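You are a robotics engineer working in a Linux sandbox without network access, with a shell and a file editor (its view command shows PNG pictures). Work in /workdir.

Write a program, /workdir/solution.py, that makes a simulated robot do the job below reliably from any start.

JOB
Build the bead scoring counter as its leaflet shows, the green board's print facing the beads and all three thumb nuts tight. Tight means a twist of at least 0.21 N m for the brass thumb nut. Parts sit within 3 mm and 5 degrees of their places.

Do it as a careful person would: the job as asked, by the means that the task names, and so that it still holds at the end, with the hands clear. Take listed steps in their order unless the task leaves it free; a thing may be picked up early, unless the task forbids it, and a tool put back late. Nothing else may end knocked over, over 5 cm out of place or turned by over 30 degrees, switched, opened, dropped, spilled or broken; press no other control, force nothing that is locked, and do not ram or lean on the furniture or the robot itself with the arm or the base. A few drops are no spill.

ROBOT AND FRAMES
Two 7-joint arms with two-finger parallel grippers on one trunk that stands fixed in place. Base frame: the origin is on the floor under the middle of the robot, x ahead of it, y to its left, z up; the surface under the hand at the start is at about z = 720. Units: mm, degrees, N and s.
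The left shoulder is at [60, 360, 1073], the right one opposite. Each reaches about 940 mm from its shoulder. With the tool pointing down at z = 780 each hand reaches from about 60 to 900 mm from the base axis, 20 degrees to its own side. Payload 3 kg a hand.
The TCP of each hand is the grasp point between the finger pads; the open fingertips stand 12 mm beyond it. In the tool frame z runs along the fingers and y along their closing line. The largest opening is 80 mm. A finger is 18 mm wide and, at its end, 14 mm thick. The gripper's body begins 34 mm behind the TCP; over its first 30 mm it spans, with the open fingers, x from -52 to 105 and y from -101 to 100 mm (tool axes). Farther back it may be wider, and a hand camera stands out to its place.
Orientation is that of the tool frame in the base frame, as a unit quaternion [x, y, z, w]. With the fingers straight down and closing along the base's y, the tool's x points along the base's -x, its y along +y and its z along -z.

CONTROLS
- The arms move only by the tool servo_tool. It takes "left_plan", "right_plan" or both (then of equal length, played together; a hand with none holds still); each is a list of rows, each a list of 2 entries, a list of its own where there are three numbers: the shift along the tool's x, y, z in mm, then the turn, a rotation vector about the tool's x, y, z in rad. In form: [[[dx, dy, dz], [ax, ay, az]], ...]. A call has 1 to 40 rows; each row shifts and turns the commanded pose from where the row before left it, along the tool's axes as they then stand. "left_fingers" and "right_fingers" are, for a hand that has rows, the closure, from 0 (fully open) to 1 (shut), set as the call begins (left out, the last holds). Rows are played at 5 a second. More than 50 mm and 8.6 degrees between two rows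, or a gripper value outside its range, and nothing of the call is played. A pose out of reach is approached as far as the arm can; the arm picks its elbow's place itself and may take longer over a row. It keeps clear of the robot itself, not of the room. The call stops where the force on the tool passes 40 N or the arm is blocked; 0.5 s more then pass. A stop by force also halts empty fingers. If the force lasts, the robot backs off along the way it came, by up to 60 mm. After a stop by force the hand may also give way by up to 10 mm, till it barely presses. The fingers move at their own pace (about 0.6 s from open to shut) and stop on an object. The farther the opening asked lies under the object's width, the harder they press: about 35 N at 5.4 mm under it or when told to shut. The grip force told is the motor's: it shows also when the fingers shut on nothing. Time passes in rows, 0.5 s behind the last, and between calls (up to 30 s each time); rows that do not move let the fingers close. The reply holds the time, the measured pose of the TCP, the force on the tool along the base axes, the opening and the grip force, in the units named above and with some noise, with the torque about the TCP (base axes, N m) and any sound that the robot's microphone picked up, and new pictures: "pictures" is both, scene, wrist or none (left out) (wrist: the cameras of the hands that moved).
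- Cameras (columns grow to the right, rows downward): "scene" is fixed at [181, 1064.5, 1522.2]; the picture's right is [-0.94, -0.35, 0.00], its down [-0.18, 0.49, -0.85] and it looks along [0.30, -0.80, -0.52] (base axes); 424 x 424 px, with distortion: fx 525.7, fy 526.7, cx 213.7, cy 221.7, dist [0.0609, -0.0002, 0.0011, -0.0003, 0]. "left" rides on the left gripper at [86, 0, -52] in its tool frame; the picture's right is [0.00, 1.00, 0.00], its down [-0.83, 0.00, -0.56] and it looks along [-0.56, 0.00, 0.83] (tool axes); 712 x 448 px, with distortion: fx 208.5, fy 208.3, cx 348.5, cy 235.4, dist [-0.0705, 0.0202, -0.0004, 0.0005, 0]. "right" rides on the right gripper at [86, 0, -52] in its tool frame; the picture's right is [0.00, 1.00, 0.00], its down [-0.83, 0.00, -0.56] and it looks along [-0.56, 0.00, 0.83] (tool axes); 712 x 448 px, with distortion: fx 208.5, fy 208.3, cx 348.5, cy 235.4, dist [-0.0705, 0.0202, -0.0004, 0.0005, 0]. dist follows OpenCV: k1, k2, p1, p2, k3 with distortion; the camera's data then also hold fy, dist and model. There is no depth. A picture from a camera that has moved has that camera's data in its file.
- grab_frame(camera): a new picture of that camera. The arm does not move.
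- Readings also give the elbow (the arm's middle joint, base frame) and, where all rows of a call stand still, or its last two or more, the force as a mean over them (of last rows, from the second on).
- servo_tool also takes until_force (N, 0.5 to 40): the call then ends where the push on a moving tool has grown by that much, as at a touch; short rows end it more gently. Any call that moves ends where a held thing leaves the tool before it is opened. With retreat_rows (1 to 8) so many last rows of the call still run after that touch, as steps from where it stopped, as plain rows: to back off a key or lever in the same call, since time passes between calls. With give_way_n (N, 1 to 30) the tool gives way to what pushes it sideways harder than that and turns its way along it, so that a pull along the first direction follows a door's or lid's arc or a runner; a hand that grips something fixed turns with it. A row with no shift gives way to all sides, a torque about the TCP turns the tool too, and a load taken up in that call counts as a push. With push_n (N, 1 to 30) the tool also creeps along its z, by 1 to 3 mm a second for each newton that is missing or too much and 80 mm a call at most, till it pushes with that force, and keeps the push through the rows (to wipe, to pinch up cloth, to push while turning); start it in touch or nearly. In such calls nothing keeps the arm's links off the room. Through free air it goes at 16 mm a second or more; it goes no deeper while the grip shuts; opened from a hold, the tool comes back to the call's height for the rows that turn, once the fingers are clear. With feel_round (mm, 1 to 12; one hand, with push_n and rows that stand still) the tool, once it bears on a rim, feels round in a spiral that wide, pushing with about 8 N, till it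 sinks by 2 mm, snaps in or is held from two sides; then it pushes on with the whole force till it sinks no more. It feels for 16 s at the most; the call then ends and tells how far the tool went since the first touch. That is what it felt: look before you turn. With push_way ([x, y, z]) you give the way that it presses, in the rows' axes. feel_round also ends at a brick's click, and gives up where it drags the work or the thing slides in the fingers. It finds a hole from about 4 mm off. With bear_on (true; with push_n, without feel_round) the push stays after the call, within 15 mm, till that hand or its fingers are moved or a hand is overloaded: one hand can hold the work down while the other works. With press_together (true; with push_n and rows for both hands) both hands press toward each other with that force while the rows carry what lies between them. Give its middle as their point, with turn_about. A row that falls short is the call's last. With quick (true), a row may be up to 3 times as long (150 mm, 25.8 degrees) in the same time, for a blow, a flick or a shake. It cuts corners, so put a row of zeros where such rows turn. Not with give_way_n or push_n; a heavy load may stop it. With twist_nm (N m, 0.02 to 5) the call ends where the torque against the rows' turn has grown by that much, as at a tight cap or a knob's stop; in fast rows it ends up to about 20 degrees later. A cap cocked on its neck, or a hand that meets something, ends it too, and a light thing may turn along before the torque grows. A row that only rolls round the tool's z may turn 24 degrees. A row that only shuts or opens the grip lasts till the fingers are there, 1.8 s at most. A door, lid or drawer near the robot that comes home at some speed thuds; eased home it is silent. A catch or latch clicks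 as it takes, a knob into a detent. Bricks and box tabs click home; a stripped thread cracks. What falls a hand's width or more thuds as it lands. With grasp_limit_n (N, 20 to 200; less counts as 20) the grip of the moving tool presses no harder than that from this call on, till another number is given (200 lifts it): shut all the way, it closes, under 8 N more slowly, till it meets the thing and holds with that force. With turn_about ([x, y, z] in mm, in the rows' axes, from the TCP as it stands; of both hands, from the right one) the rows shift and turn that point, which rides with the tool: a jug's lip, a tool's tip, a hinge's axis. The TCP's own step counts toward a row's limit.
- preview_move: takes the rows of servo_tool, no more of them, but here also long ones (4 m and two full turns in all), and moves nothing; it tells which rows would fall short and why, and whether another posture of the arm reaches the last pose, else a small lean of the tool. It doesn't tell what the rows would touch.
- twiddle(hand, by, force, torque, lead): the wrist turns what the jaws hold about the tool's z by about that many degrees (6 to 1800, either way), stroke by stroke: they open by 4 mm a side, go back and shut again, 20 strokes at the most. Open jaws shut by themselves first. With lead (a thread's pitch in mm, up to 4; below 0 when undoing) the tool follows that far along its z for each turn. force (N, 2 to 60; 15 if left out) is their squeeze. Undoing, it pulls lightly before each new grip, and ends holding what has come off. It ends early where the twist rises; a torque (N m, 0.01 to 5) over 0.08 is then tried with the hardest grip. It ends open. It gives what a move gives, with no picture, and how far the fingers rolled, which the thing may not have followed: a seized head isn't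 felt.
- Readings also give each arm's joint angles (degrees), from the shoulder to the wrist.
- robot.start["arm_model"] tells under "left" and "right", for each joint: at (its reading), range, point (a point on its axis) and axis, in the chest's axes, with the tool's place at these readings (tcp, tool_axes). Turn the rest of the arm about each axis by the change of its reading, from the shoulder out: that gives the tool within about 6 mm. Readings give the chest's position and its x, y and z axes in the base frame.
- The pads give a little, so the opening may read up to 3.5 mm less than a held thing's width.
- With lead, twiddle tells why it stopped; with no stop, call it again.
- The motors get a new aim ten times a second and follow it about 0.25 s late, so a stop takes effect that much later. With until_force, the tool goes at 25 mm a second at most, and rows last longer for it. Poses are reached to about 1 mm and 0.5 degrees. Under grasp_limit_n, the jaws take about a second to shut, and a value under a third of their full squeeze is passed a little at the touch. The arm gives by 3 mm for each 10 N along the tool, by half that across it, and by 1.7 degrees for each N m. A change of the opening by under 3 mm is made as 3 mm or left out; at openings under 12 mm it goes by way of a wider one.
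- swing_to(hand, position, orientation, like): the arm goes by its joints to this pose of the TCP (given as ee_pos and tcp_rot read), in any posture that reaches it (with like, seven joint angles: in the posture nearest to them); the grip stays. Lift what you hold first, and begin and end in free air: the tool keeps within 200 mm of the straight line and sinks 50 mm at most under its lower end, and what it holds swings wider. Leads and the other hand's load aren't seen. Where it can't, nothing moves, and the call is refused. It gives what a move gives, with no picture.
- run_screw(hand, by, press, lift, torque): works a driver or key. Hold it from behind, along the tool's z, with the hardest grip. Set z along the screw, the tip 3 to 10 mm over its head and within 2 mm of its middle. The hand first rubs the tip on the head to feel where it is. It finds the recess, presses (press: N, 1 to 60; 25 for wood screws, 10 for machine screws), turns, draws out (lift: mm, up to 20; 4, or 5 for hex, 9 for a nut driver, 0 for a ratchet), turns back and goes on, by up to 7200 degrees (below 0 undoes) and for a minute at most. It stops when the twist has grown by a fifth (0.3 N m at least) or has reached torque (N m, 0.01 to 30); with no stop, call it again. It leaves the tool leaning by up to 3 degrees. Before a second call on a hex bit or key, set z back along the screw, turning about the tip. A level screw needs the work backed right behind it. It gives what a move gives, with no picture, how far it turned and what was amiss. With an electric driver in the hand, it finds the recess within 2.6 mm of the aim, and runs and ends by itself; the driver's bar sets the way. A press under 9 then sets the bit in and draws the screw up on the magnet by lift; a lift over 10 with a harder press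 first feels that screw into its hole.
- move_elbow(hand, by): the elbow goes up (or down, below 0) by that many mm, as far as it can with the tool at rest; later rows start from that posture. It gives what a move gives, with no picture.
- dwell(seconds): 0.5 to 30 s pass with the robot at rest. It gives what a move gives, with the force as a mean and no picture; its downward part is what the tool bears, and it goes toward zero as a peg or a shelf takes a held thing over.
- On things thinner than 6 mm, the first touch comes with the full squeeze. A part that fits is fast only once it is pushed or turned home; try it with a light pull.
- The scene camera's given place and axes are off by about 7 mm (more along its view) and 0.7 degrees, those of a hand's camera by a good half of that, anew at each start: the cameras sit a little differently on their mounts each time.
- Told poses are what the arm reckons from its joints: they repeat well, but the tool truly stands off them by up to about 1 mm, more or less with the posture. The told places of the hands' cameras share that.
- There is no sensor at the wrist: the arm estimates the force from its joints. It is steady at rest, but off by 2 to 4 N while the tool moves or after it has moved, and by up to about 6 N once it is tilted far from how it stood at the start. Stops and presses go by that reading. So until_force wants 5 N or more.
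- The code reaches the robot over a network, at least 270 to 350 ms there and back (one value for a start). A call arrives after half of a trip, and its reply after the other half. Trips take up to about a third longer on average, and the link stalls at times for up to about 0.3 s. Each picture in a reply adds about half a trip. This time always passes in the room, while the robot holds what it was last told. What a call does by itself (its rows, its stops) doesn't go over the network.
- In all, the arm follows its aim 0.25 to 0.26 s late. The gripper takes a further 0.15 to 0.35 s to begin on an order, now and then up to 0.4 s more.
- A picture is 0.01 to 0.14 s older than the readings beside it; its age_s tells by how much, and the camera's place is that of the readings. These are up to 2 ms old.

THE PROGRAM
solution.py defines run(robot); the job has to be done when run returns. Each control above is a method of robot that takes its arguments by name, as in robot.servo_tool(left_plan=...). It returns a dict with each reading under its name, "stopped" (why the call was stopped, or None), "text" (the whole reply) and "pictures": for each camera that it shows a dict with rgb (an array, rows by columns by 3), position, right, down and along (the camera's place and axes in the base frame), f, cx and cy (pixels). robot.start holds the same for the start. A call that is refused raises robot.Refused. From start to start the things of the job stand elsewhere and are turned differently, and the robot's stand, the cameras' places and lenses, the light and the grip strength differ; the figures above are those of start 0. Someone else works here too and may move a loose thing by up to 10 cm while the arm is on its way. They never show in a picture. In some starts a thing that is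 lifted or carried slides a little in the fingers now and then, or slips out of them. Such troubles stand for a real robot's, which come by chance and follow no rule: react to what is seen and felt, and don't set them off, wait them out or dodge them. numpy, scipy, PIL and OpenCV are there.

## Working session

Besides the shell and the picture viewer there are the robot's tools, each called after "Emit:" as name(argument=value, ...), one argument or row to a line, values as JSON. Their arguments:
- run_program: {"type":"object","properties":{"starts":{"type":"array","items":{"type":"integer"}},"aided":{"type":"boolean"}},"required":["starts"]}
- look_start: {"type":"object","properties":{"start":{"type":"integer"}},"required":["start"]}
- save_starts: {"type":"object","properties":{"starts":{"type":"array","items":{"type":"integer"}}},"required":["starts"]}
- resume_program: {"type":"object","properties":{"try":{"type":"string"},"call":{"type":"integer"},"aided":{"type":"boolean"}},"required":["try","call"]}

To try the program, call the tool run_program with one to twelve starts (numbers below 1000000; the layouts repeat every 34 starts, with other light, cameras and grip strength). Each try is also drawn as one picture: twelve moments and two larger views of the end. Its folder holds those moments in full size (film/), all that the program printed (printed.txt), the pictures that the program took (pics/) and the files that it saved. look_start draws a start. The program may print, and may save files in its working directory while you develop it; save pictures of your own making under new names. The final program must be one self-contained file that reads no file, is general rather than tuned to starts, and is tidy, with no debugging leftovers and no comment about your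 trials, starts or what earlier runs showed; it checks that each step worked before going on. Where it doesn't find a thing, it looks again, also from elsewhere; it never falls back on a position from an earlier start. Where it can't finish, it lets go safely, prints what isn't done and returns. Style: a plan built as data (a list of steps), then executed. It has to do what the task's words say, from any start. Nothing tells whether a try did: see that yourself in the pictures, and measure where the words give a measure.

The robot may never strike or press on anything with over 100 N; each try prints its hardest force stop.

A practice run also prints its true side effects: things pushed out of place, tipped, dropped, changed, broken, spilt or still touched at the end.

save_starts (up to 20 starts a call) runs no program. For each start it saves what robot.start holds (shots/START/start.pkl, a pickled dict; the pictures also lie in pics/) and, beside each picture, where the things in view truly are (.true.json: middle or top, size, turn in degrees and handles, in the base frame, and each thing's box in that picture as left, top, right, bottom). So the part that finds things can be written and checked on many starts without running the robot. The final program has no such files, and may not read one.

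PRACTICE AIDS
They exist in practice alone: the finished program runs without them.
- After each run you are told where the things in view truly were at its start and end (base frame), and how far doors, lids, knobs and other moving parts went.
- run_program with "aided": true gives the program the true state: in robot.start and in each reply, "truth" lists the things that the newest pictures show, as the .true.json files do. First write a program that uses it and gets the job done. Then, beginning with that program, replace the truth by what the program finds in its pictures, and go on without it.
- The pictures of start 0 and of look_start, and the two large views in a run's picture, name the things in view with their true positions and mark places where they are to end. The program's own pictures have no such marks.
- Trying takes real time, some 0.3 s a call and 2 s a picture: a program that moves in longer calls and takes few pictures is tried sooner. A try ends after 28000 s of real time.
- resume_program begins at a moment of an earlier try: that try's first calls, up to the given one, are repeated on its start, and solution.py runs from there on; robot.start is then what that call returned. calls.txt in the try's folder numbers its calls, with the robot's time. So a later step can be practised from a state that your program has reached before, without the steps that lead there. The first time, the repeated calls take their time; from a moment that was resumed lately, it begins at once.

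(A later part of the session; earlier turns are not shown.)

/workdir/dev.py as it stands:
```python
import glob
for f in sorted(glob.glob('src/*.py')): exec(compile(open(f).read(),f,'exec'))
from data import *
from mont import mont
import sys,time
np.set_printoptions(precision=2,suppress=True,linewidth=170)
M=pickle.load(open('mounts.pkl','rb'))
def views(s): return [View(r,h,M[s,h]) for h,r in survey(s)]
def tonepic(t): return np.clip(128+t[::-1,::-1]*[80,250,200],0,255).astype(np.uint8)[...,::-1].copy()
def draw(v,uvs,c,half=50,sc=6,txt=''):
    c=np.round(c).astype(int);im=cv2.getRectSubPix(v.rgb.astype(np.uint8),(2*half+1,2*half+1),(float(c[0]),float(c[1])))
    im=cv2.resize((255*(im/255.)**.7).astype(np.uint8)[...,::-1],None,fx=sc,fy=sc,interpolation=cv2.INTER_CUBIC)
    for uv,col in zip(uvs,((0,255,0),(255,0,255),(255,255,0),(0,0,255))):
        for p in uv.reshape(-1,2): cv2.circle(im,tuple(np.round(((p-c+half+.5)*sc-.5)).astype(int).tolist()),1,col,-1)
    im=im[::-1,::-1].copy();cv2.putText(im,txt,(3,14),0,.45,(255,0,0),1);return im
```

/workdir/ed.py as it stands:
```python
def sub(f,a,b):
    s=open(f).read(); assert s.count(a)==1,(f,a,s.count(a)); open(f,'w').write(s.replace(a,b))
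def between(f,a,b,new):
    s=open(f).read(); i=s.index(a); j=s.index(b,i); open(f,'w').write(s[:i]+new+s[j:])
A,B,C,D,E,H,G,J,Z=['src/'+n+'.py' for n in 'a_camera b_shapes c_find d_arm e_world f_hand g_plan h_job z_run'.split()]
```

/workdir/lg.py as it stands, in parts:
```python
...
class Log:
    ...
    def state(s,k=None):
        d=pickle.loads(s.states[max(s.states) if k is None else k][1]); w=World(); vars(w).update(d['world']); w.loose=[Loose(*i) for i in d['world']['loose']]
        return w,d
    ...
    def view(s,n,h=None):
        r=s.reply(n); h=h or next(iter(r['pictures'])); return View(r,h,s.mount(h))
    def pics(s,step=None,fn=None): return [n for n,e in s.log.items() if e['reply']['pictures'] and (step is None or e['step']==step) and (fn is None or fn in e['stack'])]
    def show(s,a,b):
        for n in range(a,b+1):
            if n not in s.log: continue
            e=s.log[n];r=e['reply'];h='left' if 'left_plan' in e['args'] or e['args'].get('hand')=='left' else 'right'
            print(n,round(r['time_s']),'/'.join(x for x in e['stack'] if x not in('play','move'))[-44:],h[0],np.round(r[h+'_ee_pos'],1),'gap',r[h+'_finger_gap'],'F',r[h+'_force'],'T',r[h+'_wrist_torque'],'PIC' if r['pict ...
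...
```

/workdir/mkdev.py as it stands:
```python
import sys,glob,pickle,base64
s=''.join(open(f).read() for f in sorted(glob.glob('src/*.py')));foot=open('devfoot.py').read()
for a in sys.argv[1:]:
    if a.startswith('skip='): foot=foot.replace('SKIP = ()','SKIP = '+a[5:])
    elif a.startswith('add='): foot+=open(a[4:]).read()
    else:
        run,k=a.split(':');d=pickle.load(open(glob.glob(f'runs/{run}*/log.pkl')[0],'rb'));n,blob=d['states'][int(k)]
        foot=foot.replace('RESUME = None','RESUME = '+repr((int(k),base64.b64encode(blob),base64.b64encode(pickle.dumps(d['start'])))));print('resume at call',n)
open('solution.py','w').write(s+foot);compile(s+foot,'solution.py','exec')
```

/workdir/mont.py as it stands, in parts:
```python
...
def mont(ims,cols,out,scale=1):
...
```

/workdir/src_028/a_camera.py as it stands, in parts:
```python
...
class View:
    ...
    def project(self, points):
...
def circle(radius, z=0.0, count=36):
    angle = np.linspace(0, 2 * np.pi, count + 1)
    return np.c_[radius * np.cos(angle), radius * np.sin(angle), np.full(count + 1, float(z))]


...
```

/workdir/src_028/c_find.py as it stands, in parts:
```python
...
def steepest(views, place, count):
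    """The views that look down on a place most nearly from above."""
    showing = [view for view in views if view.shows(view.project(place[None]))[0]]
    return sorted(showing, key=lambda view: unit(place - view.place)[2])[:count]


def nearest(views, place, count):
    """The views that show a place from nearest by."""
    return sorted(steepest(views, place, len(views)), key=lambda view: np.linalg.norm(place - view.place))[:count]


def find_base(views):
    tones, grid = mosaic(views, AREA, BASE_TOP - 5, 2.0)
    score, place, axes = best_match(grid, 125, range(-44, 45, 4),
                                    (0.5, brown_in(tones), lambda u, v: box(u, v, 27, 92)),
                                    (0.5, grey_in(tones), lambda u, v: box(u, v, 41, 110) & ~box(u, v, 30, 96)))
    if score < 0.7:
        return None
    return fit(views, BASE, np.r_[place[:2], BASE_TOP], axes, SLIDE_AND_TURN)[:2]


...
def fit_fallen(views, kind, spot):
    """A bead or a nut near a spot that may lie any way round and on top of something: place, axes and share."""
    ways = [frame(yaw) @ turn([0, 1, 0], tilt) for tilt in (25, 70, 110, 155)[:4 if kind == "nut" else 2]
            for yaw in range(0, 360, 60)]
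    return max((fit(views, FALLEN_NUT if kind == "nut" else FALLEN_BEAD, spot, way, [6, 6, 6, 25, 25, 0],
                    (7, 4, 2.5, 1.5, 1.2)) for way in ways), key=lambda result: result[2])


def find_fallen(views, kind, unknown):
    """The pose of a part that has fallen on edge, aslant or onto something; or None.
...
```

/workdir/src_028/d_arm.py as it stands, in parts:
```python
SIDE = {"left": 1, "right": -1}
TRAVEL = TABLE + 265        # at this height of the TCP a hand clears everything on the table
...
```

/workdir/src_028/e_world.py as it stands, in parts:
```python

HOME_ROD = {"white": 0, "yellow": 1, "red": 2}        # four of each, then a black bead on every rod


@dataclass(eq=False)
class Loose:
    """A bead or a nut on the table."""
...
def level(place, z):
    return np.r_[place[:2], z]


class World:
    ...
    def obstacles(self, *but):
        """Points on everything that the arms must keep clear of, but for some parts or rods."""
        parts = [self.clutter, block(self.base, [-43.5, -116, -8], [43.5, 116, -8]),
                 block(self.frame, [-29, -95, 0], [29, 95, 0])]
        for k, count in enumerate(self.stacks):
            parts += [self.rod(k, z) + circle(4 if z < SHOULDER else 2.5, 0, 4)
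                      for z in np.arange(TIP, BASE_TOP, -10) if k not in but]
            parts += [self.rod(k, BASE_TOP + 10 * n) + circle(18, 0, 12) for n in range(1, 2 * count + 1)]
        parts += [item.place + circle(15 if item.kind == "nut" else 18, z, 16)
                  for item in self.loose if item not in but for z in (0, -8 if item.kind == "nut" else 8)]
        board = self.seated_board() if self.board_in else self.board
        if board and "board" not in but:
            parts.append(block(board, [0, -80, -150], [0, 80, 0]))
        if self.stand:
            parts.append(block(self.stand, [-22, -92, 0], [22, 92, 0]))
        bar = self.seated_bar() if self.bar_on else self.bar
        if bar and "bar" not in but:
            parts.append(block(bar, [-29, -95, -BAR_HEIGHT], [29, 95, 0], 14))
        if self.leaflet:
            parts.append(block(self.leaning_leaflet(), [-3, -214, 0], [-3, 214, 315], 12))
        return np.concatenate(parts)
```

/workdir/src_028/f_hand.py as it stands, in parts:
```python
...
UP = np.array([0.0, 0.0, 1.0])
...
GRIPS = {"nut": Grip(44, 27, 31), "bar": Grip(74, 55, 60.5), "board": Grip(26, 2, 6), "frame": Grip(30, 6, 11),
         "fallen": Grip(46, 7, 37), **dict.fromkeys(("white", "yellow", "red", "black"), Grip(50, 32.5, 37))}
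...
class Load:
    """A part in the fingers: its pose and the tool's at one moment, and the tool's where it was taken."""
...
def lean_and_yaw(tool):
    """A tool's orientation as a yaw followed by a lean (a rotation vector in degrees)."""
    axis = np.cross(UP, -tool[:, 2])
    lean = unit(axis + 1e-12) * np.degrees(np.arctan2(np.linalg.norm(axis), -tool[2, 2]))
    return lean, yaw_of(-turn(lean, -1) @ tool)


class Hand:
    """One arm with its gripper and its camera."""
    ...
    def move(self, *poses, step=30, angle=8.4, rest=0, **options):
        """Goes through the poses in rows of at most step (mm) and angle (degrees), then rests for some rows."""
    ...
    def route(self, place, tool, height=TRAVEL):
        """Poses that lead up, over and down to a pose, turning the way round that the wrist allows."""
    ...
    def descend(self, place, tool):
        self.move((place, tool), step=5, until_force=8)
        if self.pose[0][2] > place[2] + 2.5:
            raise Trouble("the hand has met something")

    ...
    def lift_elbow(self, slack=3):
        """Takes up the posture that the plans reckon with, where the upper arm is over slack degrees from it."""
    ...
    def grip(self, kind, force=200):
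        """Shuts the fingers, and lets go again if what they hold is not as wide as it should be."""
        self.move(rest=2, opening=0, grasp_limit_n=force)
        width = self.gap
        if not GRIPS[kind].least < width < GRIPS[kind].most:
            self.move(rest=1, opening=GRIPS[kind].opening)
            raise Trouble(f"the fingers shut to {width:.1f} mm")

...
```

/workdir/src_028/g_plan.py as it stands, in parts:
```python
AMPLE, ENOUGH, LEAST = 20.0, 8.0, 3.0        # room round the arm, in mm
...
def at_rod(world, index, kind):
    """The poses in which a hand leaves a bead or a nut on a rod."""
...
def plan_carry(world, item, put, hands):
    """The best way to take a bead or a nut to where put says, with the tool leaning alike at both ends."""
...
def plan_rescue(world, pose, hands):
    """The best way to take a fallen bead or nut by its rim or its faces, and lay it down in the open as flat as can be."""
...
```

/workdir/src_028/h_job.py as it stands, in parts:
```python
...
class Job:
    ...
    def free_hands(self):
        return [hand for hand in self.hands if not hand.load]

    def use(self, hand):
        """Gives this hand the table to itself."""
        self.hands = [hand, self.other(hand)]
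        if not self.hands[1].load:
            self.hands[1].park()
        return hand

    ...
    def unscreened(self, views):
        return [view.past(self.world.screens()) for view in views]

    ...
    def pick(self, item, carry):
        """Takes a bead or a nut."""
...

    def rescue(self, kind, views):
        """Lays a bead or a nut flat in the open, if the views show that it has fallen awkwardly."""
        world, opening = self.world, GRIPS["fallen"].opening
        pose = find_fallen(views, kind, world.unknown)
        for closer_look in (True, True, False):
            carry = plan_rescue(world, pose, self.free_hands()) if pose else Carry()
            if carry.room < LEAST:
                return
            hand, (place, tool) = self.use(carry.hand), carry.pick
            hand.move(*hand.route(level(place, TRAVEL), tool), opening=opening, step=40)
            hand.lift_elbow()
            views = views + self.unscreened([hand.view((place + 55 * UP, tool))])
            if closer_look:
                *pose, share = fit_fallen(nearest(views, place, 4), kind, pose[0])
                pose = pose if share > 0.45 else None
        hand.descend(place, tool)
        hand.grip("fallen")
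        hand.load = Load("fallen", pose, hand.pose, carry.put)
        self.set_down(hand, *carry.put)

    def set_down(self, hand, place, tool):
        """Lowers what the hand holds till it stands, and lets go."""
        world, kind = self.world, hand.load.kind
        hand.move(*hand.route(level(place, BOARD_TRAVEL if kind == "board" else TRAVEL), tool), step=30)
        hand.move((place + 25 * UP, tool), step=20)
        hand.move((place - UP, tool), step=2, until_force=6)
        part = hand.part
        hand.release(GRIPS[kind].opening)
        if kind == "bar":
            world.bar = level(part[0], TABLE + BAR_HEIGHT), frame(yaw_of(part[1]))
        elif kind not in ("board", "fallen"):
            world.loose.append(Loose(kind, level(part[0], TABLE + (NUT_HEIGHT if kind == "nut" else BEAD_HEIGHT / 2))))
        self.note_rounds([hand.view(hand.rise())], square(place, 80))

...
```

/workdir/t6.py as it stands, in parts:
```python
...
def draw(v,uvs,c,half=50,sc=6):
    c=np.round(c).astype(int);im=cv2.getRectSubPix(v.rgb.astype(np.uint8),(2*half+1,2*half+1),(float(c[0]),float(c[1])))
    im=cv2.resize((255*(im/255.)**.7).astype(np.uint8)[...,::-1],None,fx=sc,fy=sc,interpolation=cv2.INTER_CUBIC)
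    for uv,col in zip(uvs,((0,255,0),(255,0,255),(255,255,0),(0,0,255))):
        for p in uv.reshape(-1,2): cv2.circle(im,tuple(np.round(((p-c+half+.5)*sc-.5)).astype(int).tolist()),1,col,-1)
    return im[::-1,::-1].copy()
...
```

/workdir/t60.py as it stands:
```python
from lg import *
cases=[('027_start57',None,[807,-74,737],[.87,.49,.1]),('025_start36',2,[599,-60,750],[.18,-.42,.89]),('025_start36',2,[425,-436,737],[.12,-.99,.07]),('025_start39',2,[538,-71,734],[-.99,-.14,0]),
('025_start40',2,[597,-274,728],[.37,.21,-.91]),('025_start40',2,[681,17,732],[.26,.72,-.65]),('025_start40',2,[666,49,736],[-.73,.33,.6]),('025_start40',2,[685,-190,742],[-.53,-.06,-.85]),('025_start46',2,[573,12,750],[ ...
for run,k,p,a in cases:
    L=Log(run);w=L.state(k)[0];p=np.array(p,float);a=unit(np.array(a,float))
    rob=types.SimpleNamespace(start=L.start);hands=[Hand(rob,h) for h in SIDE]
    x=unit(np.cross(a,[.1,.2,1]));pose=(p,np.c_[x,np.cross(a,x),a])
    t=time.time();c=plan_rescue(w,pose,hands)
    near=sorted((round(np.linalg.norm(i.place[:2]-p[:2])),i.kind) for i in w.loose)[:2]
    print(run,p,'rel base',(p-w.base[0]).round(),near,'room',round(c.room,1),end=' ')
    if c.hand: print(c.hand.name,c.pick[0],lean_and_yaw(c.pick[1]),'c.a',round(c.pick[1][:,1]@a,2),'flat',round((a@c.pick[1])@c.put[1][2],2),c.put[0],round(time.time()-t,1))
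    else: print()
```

```bash
cd /workdir && cat > t63.py <<'E'
from lg import *
for s in (2,5,12):
    L=Log(f'029_start{s}')
    for n,e in L.log.items():
        if 'turn_over' in e['stack'] and 'turn_over' not in L.log[n-1]['stack']: L.show(n-1,n-1)
        if 'turn_over' in e['stack'] and 'set_down' in e['stack'] and 'release' in e['stack']: L.show(n,n)
L=Log('029_start12');L.show(120,131);L.show(397,408)
ims=[]
for n in L.pics(fn='rescue'):
    if 100<n<131 or 380<n<408:
        v=L.view(n);ims.append(draw(v,[],v.project(v.tcp-55*UP),100,2,str(n)))
mont(ims,3,'v/a.png',1)
for s,p in ((2,(240,26)),(5,(244,-163)),(32,(231,-199))):
    L=Log(f'029_start{s}');w=L.state(2)[0];rob=types.SimpleNamespace(start=L.start);hands=[Hand(rob,h) for h in SIDE]
    it=Loose('red',np.r_[p,730.]);w.loose.append(it);c=plan_carry(w,it,at_rod(w,2,'red'),hands);print(p,c.room,c.hand.name,lean_and_yaw(c.pick[1]))
E
python t63.py
```

```text
384 1470 _exp/fetch/pick/grip l [456.4   6.6 732.4] gap 29.0 F [0.1, -1.0, 1.5] T [0.19, 0.04, 0.34]  
395 1506 _exp/fetch/pick/turn_over/set_down/release r [ 400.9 -119.2  732.9] gap 43.8 F [0.0, 1.1, 1.1] T [-0.18, 0.08, 0.18]  
409 1532 _exp/fetch/pick/grip r [460.6 -80.5 733.1] gap 29.0 F [0.5, 0.7, 0.1] T [-0.29, 0.02, 0.09]  
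420 1567 _exp/fetch/pick/turn_over/set_down/release l [480.2 139.7 733.8] gap 43.8 F [1.4, -1.7, 1.1] T [0.11, 0.01, 0.39]  
187 708 _exp/fetch/pick/grip l [403.4  34.5 732.6] gap 29.1 F [1.3, 0.2, 1.1] T [-0.02, -0.1, 0.12]  
199 745 _exp/fetch/pick/turn_over/set_down/release r [ 419.5 -140.1  734.9] gap 43.5 F [-0.7, 0.8, 0.6] T [-0.09, -0.16, -0.1]  
213 772 _exp/fetch/pick/grip r [446.5 105.1 733.8] gap 29.1 F [-0.8, -0.4, 0.5] T [0.02, -0.2, -0.12]  
224 807 _exp/fetch/pick/turn_over/set_down/release l [479.4  99.7 733.6] gap 43.9 F [0.0, 1.3, -0.6] T [-0.09, -0.18, 0.07]  
158 638 _exp/fetch/pick/grip l [460.  -11.7 733.7] gap 28.8 F [0.4, -1.4, 0.2] T [0.09, 0.04, 0.14]  
169 674 _exp/fetch/pick/turn_over/set_down/release r [440.7 -99.  732.7] gap 43.8 F [0.1, -0.1, -1.6] T [-0.05, 0.23, -0.06]  
321 1179 _exp/fetch/pick/grip r [447.   65.4 732.4] gap 28.5 F [-0.7, 0.1, -2.4] T [-0.03, 0.05, 0.01]  
332 1214 _exp/fetch/pick/turn_over/set_down/release l [439.5  58.9 735.4] gap 43.8 F [0.0, -1.1, 0.5] T [0.12, -0.07, 0.15]  
346 1241 _exp/fetch/pick/grip l [423.1 -26.1 732.7] gap 28.5 F [0.4, -1.3, 1.1] T [0.12, 0.02, 0.12]  
357 1277 _exp/fetch/pick/turn_over/set_down/release r [419.9 -60.  734.7] gap 43.8 F [-0.8, -0.7, -0.7] T [0.06, -0.08, 0.07]  
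120 490 _exp/recover/take_stock/look_round/view r [601.3  -1.  984.9] gap 79.8 F [0.3, -0.1, -3.0] T [-0.01, 0.16, 0.0] PIC 
121 492 _exp/recover/take_stock/look_round/view r [ 540.8  -31.1 1000.1] gap 79.8 F [1.0, -1.7, -2.0] T [0.25, 0.35, -0.1] PIC 
122 523 _exp/recover/take_stock/rescue r [536.9 -70.2 985.1] gap 45.9 F [-0.7, -0.3, -1.6] T [-0.03, 0.05, -0.14]  
123 525 _exp/recover/take_stock/rescue/lift_elbow r [536.2 -69.3 985.3] gap 45.9 F [-0.4, -0.6, -2.2] T [0.05, 0.02, -0.21]  
124 528 _exp/recover/take_stock/rescue/view r [537.2 -68.6 795.6] gap 45.9 F [0.4, 0.0, -1.3] T [-0.04, 0.17, -0.19] PIC 
125 534 _exp/recover/take_stock/rescue r [536.  -68.9 985. ] gap 45.9 F [0.4, -0.1, -1.4] T [0.1, 0.29, -0.12]  
126 537 _exp/recover/take_stock/rescue/view r [537.  -68.4 795.7] gap 45.9 F [-0.3, 0.4, -2.2] T [-0.11, 0.16, -0.27] PIC 
127 542 _exp/recover/take_stock/rescue r [535.8 -69.  985.5] gap 45.9 F [-0.4, -0.3, -1.7] T [0.12, -0.01, -0.22]  
128 545 _exp/recover/take_stock/rescue/view r [536.7 -68.7 796. ] gap 45.9 F [-0.4, 0.7, -2.2] T [-0.1, 0.14, -0.17] PIC 
129 548 _exp/recover/take_stock/rescue/descend r [537.3 -68.9 752.7] gap 45.9 F [-0.3, -0.6, -0.9] T [0.08, -0.02, 0.0]  stopped in row 12 (right hand): the force on the t
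130 550 _exp/recover/withdraw r [537.1 -68.6 752.7] gap 45.9 F [-0.2, -0.5, -0.8] T [0.05, -0.01, 0.0]  
131 551 _exp/recover/withdraw r [537.1 -68.6 752.7] gap 45.9 F [-0.2, -0.3, -1.0] T [0.03, -0.01, -0.01]  
397 1376 _exp/recover/take_stock/look_round/view l [ 539.5   29.6 1000.5] gap 79.5 F [1.4, -1.7, -0.4] T [0.15, 0.2, 0.08] PIC 
398 1410 _exp/recover/take_stock/rescue l [504.6 -88.5 985.5] gap 45.6 F [1.1, -1.0, 0.8] T [0.21, 0.16, 0.09]  
399 1412 _exp/recover/take_stock/rescue/lift_elbow l [504.4 -87.5 985. ] gap 45.6 F [0.4, -1.3, -0.2] T [0.06, 0.02, 0.06]  
400 1415 _exp/recover/take_stock/rescue/view l [504.8 -87.5 790.2] gap 45.6 F [1.2, -1.6, 0.4] T [0.1, 0.11, 0.06] PIC 
401 1427 _exp/recover/take_stock/rescue l [503.9 -88.  984.5] gap 45.6 F [0.3, -2.1, -0.1] T [0.18, 0.02, 0.19]  
402 1429 _exp/recover/take_stock/rescue/lift_elbow l [503.8 -87.5 985.2] gap 45.6 F [-0.3, -0.9, -0.4] T [0.05, 0.0, 0.15]  
403 1432 _exp/recover/take_stock/rescue/view l [504.1 -88.2 790.1] gap 45.6 F [0.8, -1.9, 0.0] T [0.13, 0.12, 0.13] PIC 
404 1438 _exp/recover/take_stock/rescue l [504.2 -87.9 984.9] gap 45.6 F [1.6, -1.6, 0.7] T [0.13, 0.22, 0.09]  
405 1441 _exp/recover/take_stock/rescue/view l [504.8 -88.2 789.4] gap 45.6 F [0.3, -1.0, 0.1] T [0.15, 0.02, 0.02] PIC 
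406 1444 _exp/recover/take_stock/rescue/descend l [504.5 -87.2 753. ] gap 45.6 F [1.2, -1.3, 0.4] T [0.08, 0.14, 0.05]  stopped in row 9 (left hand): the force on the too
407 1445 _exp/recover/withdraw l [504.5 -87.2 753. ] gap 45.6 F [1.2, -1.5, 0.2] T [0.09, 0.15, 0.05]  
408 1446 _exp/recover/withdraw l [504.6 -87.2 753. ] gap 45.6 F [1.1, -1.5, 0.2] T [0.08, 0.14, 0.06]  
(240, 26) 20.0 left (array([3.21, 3.83, 0.  ]), np.float64(-40.000000000057625))
(244, -163) 20.0 left (array([3.21, 3.83, 0.  ]), np.float64(-40.000000000057625))
(231, -199) 20.0 left (array([ 3.21, -3.83,  0.  ]), np.float64(-140.00000000005377))
```

View /workdir/v/a.png

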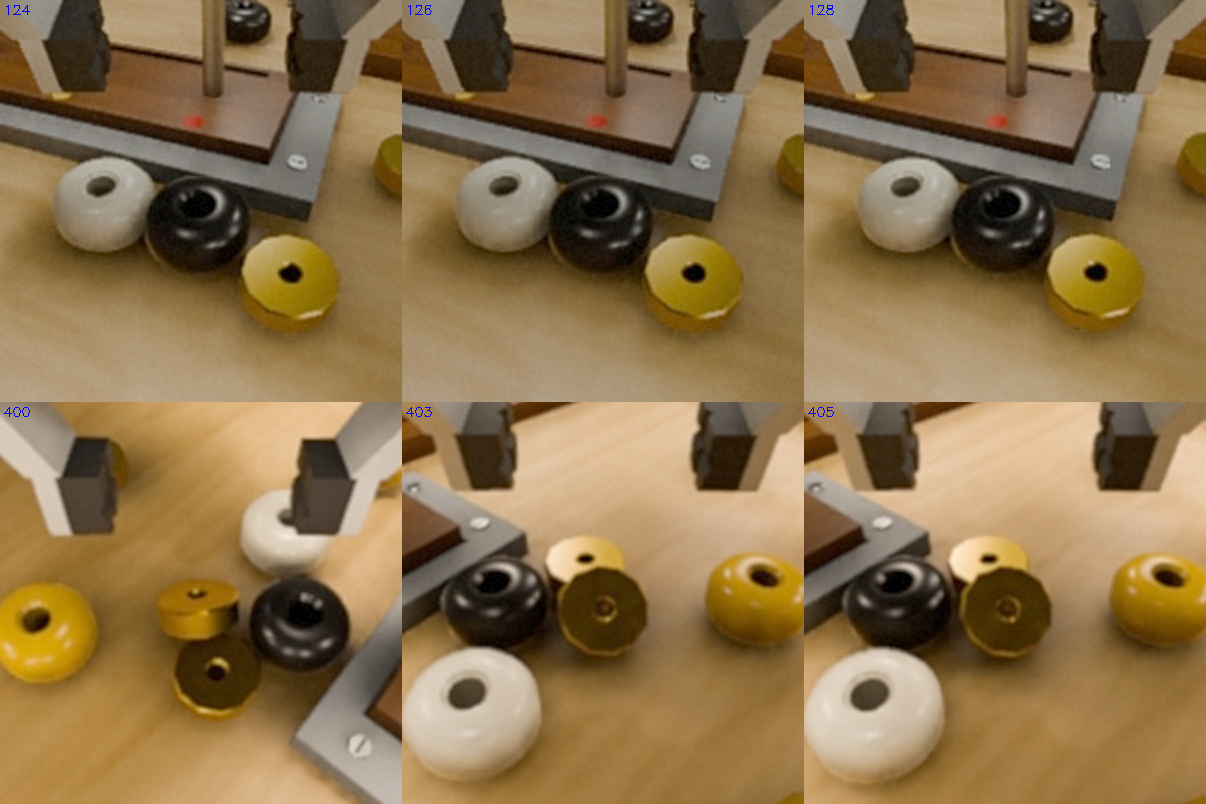

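```bash
cd /workdir && cat > e6.py <<'E'
from ed import *
sub(E,'''        parts += [item.place + circle(15 if item.kind == "nut" else 18, z, 16)
                  for item in self.loose if item not in but for z in (0, -8 if item.kind == "nut" else 8)]
''','''        parts += [item.place + (NUT_POINTS if item.kind == "nut" else BEAD_POINTS)
                  for item in self.loose if item not in but]
''')
sub(E,'''on every rod

''','''on every rod
BEAD_POINTS = np.r_[circle(18, 0, 16), circle(18, 8, 16), circle(10, 5, 8), circle(3, 5, 3)]
NUT_POINTS = np.r_[circle(15, 0, 16), circle(15, -8, 16), circle(7, 0, 6)]

''')
between(C,'def nearest(','def find_base(','')
between(J,'    def rescue(','    def set_down(','''    def rescue(self, kind, views):
        """Lays a bead or a nut that has fallen awkwardly flat in the open. If it is hemmed in, it is only noted."""
        world, pose = self.world, find_fallen(views, kind, self.world.unknown)
        if not pose:
            return
        views = steepest(views, pose[0], 3)
        for _ in range(2):
            carry = plan_rescue(world, pose, self.free_hands())
            if carry.room < LEAST:
                world.loose.append(Loose(kind, pose[0]))
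                return
            hand, (place, tool) = self.use(carry.hand), carry.pick
            hand.move(*hand.route(level(place, TRAVEL), tool), opening=GRIPS["fallen"].opening, step=40)
            hand.lift_elbow()
            views += self.unscreened([hand.view((place + 55 * UP, tool))])
            *pose, share = fit_fallen(views, kind, pose[0])
            if share < 0.45:
                return
        hand.descend(level(pose[0], place[2]), tool)
        hand.grip("fallen")
        hand.load = Load("fallen", pose, hand.pose, carry.put)
        self.set_down(hand, *carry.put)

''')
E
python e6.py; sed -i 's/for run,k,p,a in cases:/for run,k,p,a in cases[:8]:/' t60.py; python t60.py; cat t57.py
```

```text
027_start57 [807. -74. 737.] rel base [207. -86.  -3.] [(177, 'black'), (259, 'nut')] room 4.9 right [807. -74. 743.] (array([ 3.42, -9.4 ,  0.  ]), np.float64(19.99999999994913)) c.a 0.16 flat -0.75 [440.    20.   736.85] 2.0
025_start36 [599. -60. 750.] rel base [ -1. -22.  10.] [(85, 'yellow'), (117, 'red')] room -3.1 left [599. -60. 751.] (array([  0., -40.,   0.]), np.float64(179.99999999996356)) c.a 0.42 flat 0.9 [460.   -40.   736.85] 4.5
025_start36 [ 425. -436.  737.] rel base [-175. -398.   -3.] [(116, 'nut'), (210, 'yellow')] room 12.0 right [ 425. -436.  738.] (array([0., 0., 0.]), np.float64(9.999999999999998)) c.a -1.0 flat 0.41 [460. -40. 744.] 2.8
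025_start39 [538. -71. 734.] rel base [-62.  17.  -6.] [(30, 'nut'), (90, 'yellow')] room 12.0 left [538.   -71.   736.35] (array([  0., -20.,   0.]), np.float64(-4.719298770434058e-11)) c.a -0.14 flat 0.76 [400.    60.   736.89] 3.4
025_start40 [ 597. -274.  728.] rel base [  -3. -235.  -12.] [(70, 'yellow'), (100, 'red')] room 12.0 right [ 597. -274.  734.] (array([0., 0., 0.]), np.float64(9.999999999999998)) c.a 0.14 flat -0.98 [460.    20.   736.89] 2.6
025_start40 [681.  17. 732.] rel base [81. 56. -8.] [(11, 'white'), (51, 'yellow')] room 7.9 right [681.    17.   736.35] (array([-17.32,  10.  ,   0.  ]), np.float64(59.99999999992889)) c.a 0.13 flat -0.9 [460.    20.   736.85] 3.2
025_start40 [666.  49. 736.] rel base [66. 88. -4.] [(30, 'white'), (82, 'yellow')] room 9.5 left [666.  49. 742.] (array([ 6.84, 18.79,  0.  ]), np.float64(-20.000000000063327)) c.a 0.06 flat 0.73 [460.    20.   736.89] 3.2
025_start40 [ 685. -190.  742.] rel base [  85. -151.    2.] [(115, 'nut'), (150, 'red')] room -0.1 right [ 685. -190.  743.] (array([ 1.74, -9.85,  0.  ]), np.float64(-170.00000000005147)) c.a -0.03 flat -1.0 [460.    20.   736.85] 2.7
from lg import *
from multiprocessing import Pool
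import types,time
W=pickle.load(open('worlds.pkl','rb'))
def f(k):
    run,w0,start=W[k];job=Job(types.SimpleNamespace(start=start));w=job.world;vars(w).update(vars(w0));t=time.process_time()
    items=job.awkward();out=[]
    while items:
        c,it=best_shift(w,items,job.hands)
        if c.room<ENOUGH and not w.aside:
            pose,room=plan_aside(w,items,job.hands)
            out.append(f'ASIDE {pose and (pose[0]-w.base[0]).round()} room {room:.1f} vs {c.room:.1f}')
            if room>max(LEAST,c.room+2):
                p=plan_frame(w,pose,job.hands);out.append(f'{p.hand.name} {p.room:.0f} {lean_and_yaw(p.pick[1])[1]:.0f}');w.aside=pose;continue
        if c.room<LEAST: out.append('STUCK');break
        out.append(f'{it.kind}{it.place[:2].round()} r{c.room:.1f}->{c.put[0][:2]}');it.place=level(c.put[0],it.place[2]);items=[i for i in items if i is not it]
    return k,round(time.process_time()-t),out
with Pool(3) as P:
    for r in P.imap(f,[0,7,9,13,16,18,19,22,24,26,27,28]): print(*r,flush=True)
```

```bash
cd /workdir && python mkdev.py && cp -r src src_030
```

```text
(no output)
```

Emit:
run_program(
  starts=[65,66,67,68,75,77,78,80],
)

```text
start 65: the program ran to its end; ended at 1462 s after 533 calls; force stops 0; side effects: none; picture: runs/030_start65/film.png
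truly, at the start (base frame, mm): white score bead middle [550.0, -243.0, 730.0], turned -177.0 degrees; white score bead middle [647.0, 176.0, 730.0], turned -178.0 degrees; white score bead middle [678.0, 292.0, 730.0], turned -84.0 degrees; white score bead middle [476.0, 186.0, 730.0], turned 79.0 degrees; black score bead middle [697.0, -36.0, 730.0], turned -174.0 degrees; yellow score bead middle [406.0, -84.0, 730.0], turned -26.0 degrees; yellow score bead middle [436.0, -293.0, 730.0], turned -90.0 degrees; yellow score bead middle [291.0, 109.0, 730.0], turned -43.0 degrees; yellow score bead middle [524.0, 125.0, 730.0], turned -31.0 degrees; black score bead middle [761.0, 129.0, 730.0], turned 81.0 degrees; red score bead middle [505.0, 20.0, 730.0], turned 4.0 degrees; red score bead middle [475.0, 256.0, 730.0], turned 53.0 degrees; red score bead middle [490.0, -208.0, 730.0], turned 15.0 degrees; red score bead middle [770.0, -12.0, 730.0], turned 22.0 degrees; black score bead middle [489.0, -39.0, 730.0], turned -13.0 degrees; green back board middle [734.0, -261.0, 803.0], turned -91.0 degrees
truly, at the end (base frame, mm): white score bead middle [600.0, 24.0, 770.0], turned -156.0 degrees; white score bead middle [601.0, 24.0, 750.0], turned -93.0 degrees; white score bead middle [600.0, 23.0, 810.0], turned -81.0 degrees; white score bead middle [600.0, 23.0, 790.0], turned 160.0 degrees; black score bead middle [600.0, -101.0, 830.0], turned 8.0 degrees; yellow score bead middle [600.0, -39.0, 750.0], turned -24.0 degrees; yellow score bead middle [600.0, -38.0, 810.0], turned -89.0 degrees; yellow score bead middle [601.0, -39.0, 770.0], turned -41.0 degrees; yellow score bead middle [600.0, -39.0, 790.0], turned -53.0 degrees; black score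 bead middle [600.0, -39.0, 830.0], turned 102.0 degrees; red score bead middle [600.0, -101.0, 810.0], turned 14.0 degrees; red score bead middle [600.0, -101.0, 790.0], turned 83.0 degrees; red score bead middle [601.0, -101.0, 750.0], turned 26.0 degrees; red score bead middle [600.0, -101.0, 770.0], turned 51.0 degrees; black score bead middle [601.0, 24.0, 830.0], turned 10.0 degrees; green back board middle [622.0, -39.0, 804.0], turned -90.0 degrees
red bead 3 on the right rod: it has slipped out of the fingers
nut tight on the left rod: it has slipped out of the fingers
The counter is built.
calls 533 t 1461.6 heard [(171, 'thud'), (287, 'thud')]

start 66: the program ran to its end; ended at 1037 s after 358 calls; force stops 0; side effects: none; picture: runs/030_start66/film.png
truly, at the start (base frame, mm): white score bead middle [460.0, -230.0, 730.0], turned -38.0 degrees; white score bead middle [427.0, 63.0, 730.0], turned 57.0 degrees; white score bead middle [756.0, 104.0, 730.0], turned 99.0 degrees; white score bead middle [635.0, 16.0, 730.0], turned -147.0 degrees; black score bead middle [748.0, 12.0, 730.0], turned 115.0 degrees; yellow score bead middle [440.0, -354.0, 730.0], turned 24.0 degrees; yellow score bead middle [513.0, -304.0, 730.0], turned -74.0 degrees; yellow score bead middle [513.0, 46.0, 730.0], turned 48.0 degrees; yellow score bead middle [802.0, 167.0, 730.0], turned -30.0 degrees; black score bead middle [435.0, -165.0, 730.0], turned -117.0 degrees; red score bead middle [753.0, -149.0, 730.0], turned -36.0 degrees; red score bead middle [543.0, 156.0, 730.0], turned -39.0 degrees; red score bead middle [673.0, -138.0, 730.0], turned 150.0 degrees; red score bead middle [752.0, -59.0, 730.0], turned 92.0 degrees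; black score bead middle [673.0, 150.0, 730.0], turned 71.0 degrees; green back board middle [755.0, -283.0, 803.0], turned -95.0 degrees
truly, at the end (base frame, mm): white score bead middle [600.0, -75.0, 750.0], turned -60.0 degrees; white score bead middle [600.0, -76.0, 770.0], turned 58.0 degrees; white score bead middle [600.0, -76.0, 810.0], turned 110.0 degrees; white score bead middle [600.0, -76.0, 790.0], turned 153.0 degrees; black score bead middle [599.0, -138.0, 830.0], turned 124.0 degrees; yellow score bead middle [599.0, -138.0, 810.0], turned 24.0 degrees; yellow score bead middle [599.0, -138.0, 790.0], turned -74.0 degrees; yellow score bead middle [599.0, -137.0, 770.0], turned 39.0 degrees; yellow score bead middle [599.0, -137.0, 750.0], turned -31.0 degrees; black score bead middle [599.0, -75.0, 830.0], turned -111.0 degrees; red score bead middle [600.0, -200.0, 810.0], turned -176.0 degrees; red score bead middle [599.0, -200.0, 750.0], turned -48.0 degrees; red score bead middle [600.0, -200.0, 790.0], turned 170.0 degrees; red score bead middle [599.0, -200.0, 770.0], turned 82.0 degrees; black score bead middle [599.0, -199.0, 830.0], turned 171.0 degrees; green back board middle [620.0, -137.0, 804.0], turned -90.0 degrees
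white bead 1 on the left rod: it has turned in the fingers
nut tight on the left rod: the hand has met something
nut tight on the left rod: the hand has met something
nut tight on the left rod: the hand has met something
nut tight on the left rod: the hand has met something
nut tight on the left rod: the hand has met something
nut tight on the left rod: the hand has met something
nut tight on the left rod: the hand has met something
nut tight on the left rod: the hand has met something
Not done: nut tight on the left rod; nut tight on the middle rod; nut tight on the right rod; board upright; hands clear
calls 358 t 1036.6 heard []

start 67: the program ran to its end; ended at 986 s after 316 calls; force stops 0; side effects: none; picture: runs/030_start67/film.png
truly, at the start (base frame, mm): white score bead middle [556.0, 240.0, 730.0], turned -114.0 degrees; white score bead middle [728.0, -27.0, 730.0], turned 8.0 degrees; white score bead middle [722.0, 171.0, 730.0], turned 115.0 degrees; white score bead middle [824.0, 238.0, 730.0], turned -44.0 degrees; black score bead middle [442.0, 55.0, 730.0], turned -158.0 degrees; yellow score bead middle [796.0, -23.0, 730.0], turned 72.0 degrees; yellow score bead middle [546.0, -161.0, 730.0], turned 108.0 degrees; yellow score bead middle [619.0, 169.0, 730.0], turned -11.0 degrees; yellow score bead middle [809.0, 81.0, 730.0], turned 152.0 degrees; black score bead middle [654.0, 234.0, 730.0], turned 121.0 degrees; red score bead middle [467.0, 309.0, 730.0], turned -168.0 degrees; red score bead middle [566.0, 26.0, 730.0], turned -55.0 degrees; red score bead middle [497.0, -230.0, 730.0], turned 103.0 degrees; red score bead middle [666.0, 297.0, 730.0], turned -158.0 degrees; black score bead middle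 [726.0, 62.0, 730.0], turned -122.0 degrees; green back board middle [774.0, -167.0, 803.0], turned -94.0 degrees
truly, at the end (base frame, mm): white score bead middle [651.0, 75.0, 790.0], turned -115.0 degrees; white score bead middle [650.0, 75.0, 750.0], turned -36.0 degrees; white score bead middle [650.0, 75.0, 770.0], turned -25.0 degrees; white score bead middle [650.0, 74.0, 810.0], turned 5.0 degrees; black score bead middle [650.0, 75.0, 830.0], turned -158.0 degrees; yellow score bead middle [650.0, 12.0, 790.0], turned 126.0 degrees; yellow score bead middle [650.0, 12.0, 770.0], turned 102.0 degrees; yellow score bead middle [650.0, 13.0, 750.0], turned -42.0 degrees; yellow score bead middle [649.0, 13.0, 810.0], turned -149.0 degrees; black score bead middle [650.0, -49.0, 830.0], turned 121.0 degrees; red score bead middle [650.0, -49.0, 750.0], turned -169.0 degrees; red score bead middle [650.0, -50.0, 810.0], turned -4.0 degrees; red score bead middle [650.0, -50.0, 790.0], turned 103.0 degrees; red score bead middle [650.0, -50.0, 770.0], turned -149.0 degrees; black score bead middle [650.0, 13.0, 830.0], turned -122.0 degrees; green back board middle [670.0, 12.0, 804.0], turned -90.0 degrees
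bar on the rods: the hand has met something
bar on the rods: the hand has met something
bar on the rods: the hand has met something
bar on the rods: the hand has met something
Not done: bar on the rods; nut tight on the left rod; nut tight on the middle rod; nut tight on the right rod; board upright; hands clear
calls 316 t 985.4 heard []

start 68: the program ran to its end; ended at 1413 s after 493 calls; force stops 0; side effects: none; picture: runs/030_start68/film.png
truly, at the start (base frame, mm): white score bead middle [602.0, 223.0, 730.0], turned 18.0 degrees; white score bead middle [438.0, 64.0, 730.0], turned -150.0 degrees; white score bead middle [780.0, 88.0, 730.0], turned -118.0 degrees; white score bead middle [750.0, 1.0, 730.0], turned -81.0 degrees; black score bead middle [548.0, 147.0, 730.0], turned -44.0 degrees; yellow score bead middle [571.0, -113.0, 730.0], turned 28.0 degrees; yellow score bead middle [722.0, -75.0, 730.0], turned -163.0 degrees; yellow score bead middle [485.0, 161.0, 730.0], turned -172.0 degrees; yellow score bead middle [668.0, 239.0, 730.0], turned 15.0 degrees; black score bead middle [539.0, -8.0, 730.0], turned 22.0 degrees; red score bead middle [858.0, 298.0, 730.0], turned -164.0 degrees; red score bead middle [777.0, 193.0, 730.0], turned -141.0 degrees; red score bead middle [448.0, -163.0, 730.0], turned -84.0 degrees; red score bead middle [668.0, 162.0, 730.0], turned 43.0 degrees; black score bead middle [785.0, 317.0, 730.0], turned 65.0 degrees; green back board middle [773.0, -231.0, 803.0], turned -89.0 degrees
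truly, at the end (base frame, mm): white score bead middle [651.0, 74.0, 750.0], turned 32.0 degrees; white score bead middle [650.0, 74.0, 770.0], turned -150.0 degrees; white score bead middle [651.0, 74.0, 810.0], turned -130.0 degrees; white score bead middle [650.0, 74.0, 790.0], turned 110.0 degrees; black score bead middle [650.0, 74.0, 830.0], turned -14.0 degrees; yellow score bead middle [650.0, 12.0, 790.0], turned 29.0 degrees; yellow score bead middle [650.0, 12.0, 810.0], turned 37.0 degrees; yellow score bead middle [650.0, 12.0, 750.0], turned -173.0 degrees; yellow score bead middle [650.0, 12.0, 770.0], turned 14.0 degrees; black score bead middle [649.0, -51.0, 830.0], turned -9.0 degrees; red score bead middle [650.0, -51.0, 770.0], turned -28.0 degrees; red score bead middle [650.0, -50.0, 790.0], turned 178.0 degrees; red score bead middle [650.0, -51.0, 750.0], turned -83.0 degrees; red score bead middle [650.0, -51.0, 810.0], turned -176.0 degrees; black score bead middle [650.0, 11.0, 830.0], turned 63.0 degrees; green back board middle [671.0, 12.0, 804.0], turned -90.0 degrees
The counter is built.
calls 493 t 1413.2 heard []

start 75: the program ran to its end; ended at 1842 s after 557 calls; force stops 0; side effects: sc red on the floor; picture: runs/030_start75/film.png
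truly, at the start (base frame, mm): white score bead middle [505.0, 0.0, 730.0], turned -124.0 degrees; white score bead middle [615.0, -5.0, 730.0], turned 96.0 degrees; white score bead middle [490.0, 226.0, 730.0], turned 165.0 degrees; white score bead middle [722.0, 169.0, 730.0], turned 114.0 degrees; black score bead middle [761.0, 306.0, 730.0], turned -173.0 degrees; yellow score bead middle [849.0, -51.0, 730.0], turned -104.0 degrees; yellow score bead middle [543.0, -263.0, 730.0], turned 16.0 degrees; yellow score bead middle [553.0, 195.0, 730.0], turned 64.0 degrees; yellow score bead middle [781.0, 118.0, 730.0], turned 81.0 degrees; black score bead middle [577.0, 104.0, 730.0], turned 138.0 degrees; red score bead middle [416.0, 175.0, 730.0], turned 3.0 degrees; red score bead middle [598.0, 286.0, 730.0], turned -122.0 degrees; red score bead middle [606.0, -166.0, 730.0], turned -172.0 degrees; red score bead middle [833.0, 248.0, 730.0], turned -58.0 degrees; black score bead middle [712.0, 228.0, 730.0], turned 5.0 degrees; green back board middle [864.0, -215.0, 803.0], turned -75.0 degrees
truly, at the end (base frame, mm): white score bead middle [699.0, 74.0, 750.0], turned -134.0 degrees; white score bead middle [700.0, 74.0, 770.0], turned 131.0 degrees; white score bead middle [700.0, 75.0, 790.0], turned 175.0 degrees; white score bead middle [700.0, 75.0, 810.0], turned 98.0 degrees; black score bead middle [699.0, 74.0, 830.0], turned -172.0 degrees; yellow score bead middle [699.0, 13.0, 770.0], turned -118.0 degrees; yellow score bead middle [700.0, 12.0, 790.0], turned -41.0 degrees; yellow score bead middle [699.0, 13.0, 750.0], turned 34.0 degrees; yellow score bead middle [700.0, 12.0, 810.0], turned -156.0 degrees; black score bead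 middle [699.0, 13.0, 830.0], turned 139.0 degrees; red score bead middle [700.0, -50.0, 770.0], turned 4.0 degrees; red score bead middle [700.0, -50.0, 790.0], turned -98.0 degrees; red score bead middle [700.0, -50.0, 810.0], turned -172.0 degrees; red score bead middle [700.0, -49.0, 750.0], turned 31.0 degrees; green back board middle [864.0, -215.0, 803.0], turned -75.0 degrees; wooden end bar middle [720.0, -207.0, 727.0], turned -95.0 degrees
white bead 3 on the left rod: it has slipped out of the fingers
black bead on the left rod: it has slipped out of the fingers
black bead on the right rod: no black is to be seen
black bead on the right rod: no black is to be seen
black bead on the right rod: no black is to be seen
black bead on the right rod: no black is to be seen
black bead on the right rod: no black is to be seen
black bead on the right rod: no black is to be seen
black bead on the right rod: no black is to be seen
black bead on the right rod: no black is to be seen
Not done: black bead on the right rod; bring awkward nuts into the open; board in the groove; bar on the rods; nut tight on the left rod; nut tight on the middle rod; nut tight on the right rod; board upright; hands clear
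calls 557 t 1841.8 heard [(227, 'thud'), (228, 'thud, thud')]

start 77: the program ran to its end; ended at 1412 s after 485 calls; force stops 0; side effects: none; picture: runs/030_start77/film.png
truly, at the start (base frame, mm): white score bead middle [841.0, -101.0, 730.0], turned 1.0 degrees; white score bead middle [575.0, -115.0, 730.0], turned 134.0 degrees; white score bead middle [686.0, 206.0, 730.0], turned 152.0 degrees; white score bead middle [419.0, 18.0, 730.0], turned 19.0 degrees; black score bead middle [635.0, 64.0, 730.0], turned -179.0 degrees; yellow score bead middle [569.0, 133.0, 730.0], turned -13.0 degrees; yellow score bead middle [468.0, -365.0, 730.0], turned -41.0 degrees; yellow score bead middle [506.0, -55.0, 730.0], turned 177.0 degrees; yellow score bead middle [799.0, 45.0, 730.0], turned -32.0 degrees; black score bead middle [716.0, 75.0, 730.0], turned -9.0 degrees; red score bead middle [518.0, 29.0, 730.0], turned 178.0 degrees; red score bead middle [618.0, 194.0, 730.0], turned -62.0 degrees; red score bead middle [769.0, -187.0, 730.0], turned -144.0 degrees; red score bead middle [471.0, 184.0, 730.0], turned 21.0 degrees; black score bead middle [578.0, -198.0, 730.0], turned -84.0 degrees; green back board middle [786.0, -333.0, 803.0], turned -93.0 degrees
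truly, at the end (base frame, mm): white score bead middle [650.0, -27.0, 790.0], turned -113.0 degrees; white score bead middle [650.0, -27.0, 770.0], turned 70.0 degrees; white score bead middle [649.0, -26.0, 750.0], turned 155.0 degrees; white score bead middle [650.0, -26.0, 810.0], turned 19.0 degrees; black score bead middle [649.0, -88.0, 830.0], turned -61.0 degrees; yellow score bead middle [649.0, -88.0, 770.0], turned -12.0 degrees; yellow score bead middle [649.0, -88.0, 790.0], turned -40.0 degrees; yellow score bead middle [650.0, -89.0, 750.0], turned 177.0 degrees; yellow score bead middle [649.0, -88.0, 810.0], turned 88.0 degrees; black score bead middle [649.0, -151.0, 830.0], turned -3.0 degrees; red score bead middle [649.0, -151.0, 790.0], turned 152.0 degrees; red score bead middle [650.0, -151.0, 770.0], turned -62.0 degrees; red score bead middle [649.0, -151.0, 810.0], turned 139.0 degrees; red score bead middle [650.0, -150.0, 750.0], turned 21.0 degrees; black score bead middle [651.0, -27.0, 830.0], turned -154.0 degrees; green back board middle [671.0, -89.0, 804.0], turned -90.0 degrees
white bead 1 on the left rod: it is not there
The counter is built.
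calls 485 t 1411.9 heard []

start 78: the program ran to its end; ended at 1238 s after 409 calls; force stops 0; side effects: none; picture: runs/030_start78/film.png
truly, at the start (base frame, mm): white score bead middle [503.0, 97.0, 730.0], turned 117.0 degrees; white score bead middle [434.0, 140.0, 730.0], turned -122.0 degrees; white score bead middle [723.0, 226.0, 730.0], turned -82.0 degrees; white score bead middle [659.0, 190.0, 730.0], turned 16.0 degrees; black score bead middle [763.0, 128.0, 730.0], turned 131.0 degrees; yellow score bead middle [449.0, -113.0, 730.0], turned -51.0 degrees; yellow score bead middle [432.0, -274.0, 730.0], turned -49.0 degrees; yellow score bead middle [681.0, 37.0, 730.0], turned 10.0 degrees; yellow score bead middle [578.0, 230.0, 730.0], turned -90.0 degrees; black score bead middle [350.0, 182.0, 730.0], turned -171.0 degrees; red score bead middle [744.0, 20.0, 730.0], turned -118.0 degrees; red score bead middle [645.0, 116.0, 730.0], turned 167.0 degrees; red score bead middle [684.0, -46.0, 730.0], turned -47.0 degrees; red score bead middle [822.0, 218.0, 730.0], turned -16.0 degrees; black score bead middle [506.0, -38.0, 730.0], turned 115.0 degrees; green back board middle [750.0, -274.0, 803.0], turned -100.0 degrees
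truly, at the end (base frame, mm): white score bead middle [600.0, 23.0, 770.0], turned 137.0 degrees; white score bead middle [600.0, 24.0, 750.0], turned -112.0 degrees; white score bead middle [600.0, 23.0, 810.0], turned -70.0 degrees; white score bead middle [600.0, 23.0, 790.0], turned -144.0 degrees; black score bead middle [600.0, -101.0, 830.0], turned 130.0 degrees; yellow score bead middle [600.0, -38.0, 770.0], turned -53.0 degrees; yellow score bead middle [600.0, -39.0, 790.0], turned -58.0 degrees; yellow score bead middle [601.0, -39.0, 810.0], turned -158.0 degrees; yellow score bead middle [599.0, -39.0, 750.0], turned -91.0 degrees; black score bead middle [600.0, 23.0, 830.0], turned -171.0 degrees; red score bead middle [599.0, -100.0, 790.0], turned -168.0 degrees; red score bead middle [600.0, -101.0, 750.0], turned 30.0 degrees; red score bead middle [599.0, -100.0, 810.0], turned -176.0 degrees; red score bead middle [599.0, -101.0, 770.0], turned 134.0 degrees; black score bead middle [600.0, -39.0, 830.0], turned 138.0 degrees; green back board middle [622.0, -38.0, 804.0], turned -90.0 degrees
white bead 4 on the left rod: it is not there
The counter is built.
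calls 409 t 1237.5 heard []

start 80: the program ran to its end; ended at 1279 s after 459 calls; force stops 0; side effects: none; picture: runs/030_start80/film.png
truly, at the start (base frame, mm): white score bead middle [521.0, -42.0, 730.0], turned 149.0 degrees; white score bead middle [386.0, 7.0, 730.0], turned -116.0 degrees; white score bead middle [600.0, 208.0, 730.0], turned 22.0 degrees; white score bead middle [756.0, 147.0, 730.0], turned -21.0 degrees; black score bead middle [700.0, -33.0, 730.0], turned 158.0 degrees; yellow score bead middle [511.0, 31.0, 730.0], turned 35.0 degrees; yellow score bead middle [535.0, -235.0, 730.0], turned -40.0 degrees; yellow score bead middle [532.0, 175.0, 730.0], turned -79.0 degrees; yellow score bead middle [677.0, 177.0, 730.0], turned 75.0 degrees; black score bead middle [504.0, 242.0, 730.0], turned -24.0 degrees; red score bead middle [367.0, 98.0, 730.0], turned -4.0 degrees; red score bead middle [594.0, 322.0, 730.0], turned -98.0 degrees; red score bead middle [682.0, 103.0, 730.0], turned -51.0 degrees; red score bead middle [431.0, 131.0, 730.0], turned 176.0 degrees; black score bead middle [762.0, -5.0, 730.0], turned -23.0 degrees; green back board middle [784.0, -140.0, 803.0], turned -87.0 degrees
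truly, at the end (base frame, mm): white score bead middle [600.0, 74.0, 810.0], turned 79.0 degrees; white score bead middle [600.0, 73.0, 790.0], turned -118.0 degrees; white score bead middle [600.0, 74.0, 770.0], turned 21.0 degrees; white score bead middle [600.0, 74.0, 750.0], turned -21.0 degrees; black score bead middle [600.0, 12.0, 830.0], turned 156.0 degrees; yellow score bead middle [600.0, 12.0, 750.0], turned 56.0 degrees; yellow score bead middle [600.0, 11.0, 790.0], turned -47.0 degrees; yellow score bead middle [600.0, 12.0, 770.0], turned -110.0 degrees; yellow score bead middle [600.0, 11.0, 810.0], turned -106.0 degrees; black score bead middle [600.0, 74.0, 830.0], turned -25.0 degrees; red score bead middle [600.0, -50.0, 790.0], turned -10.0 degrees; red score bead middle [599.0, -51.0, 770.0], turned -99.0 degrees; red score bead middle [600.0, -51.0, 810.0], turned 158.0 degrees; red score bead middle [600.0, -51.0, 750.0], turned 163.0 degrees; black score bead middle [600.0, -51.0, 830.0], turned -116.0 degrees; green back board middle [624.0, 11.0, 804.0], turned -90.0 degrees
The counter is built.
calls 459 t 1278.7 heard []
```

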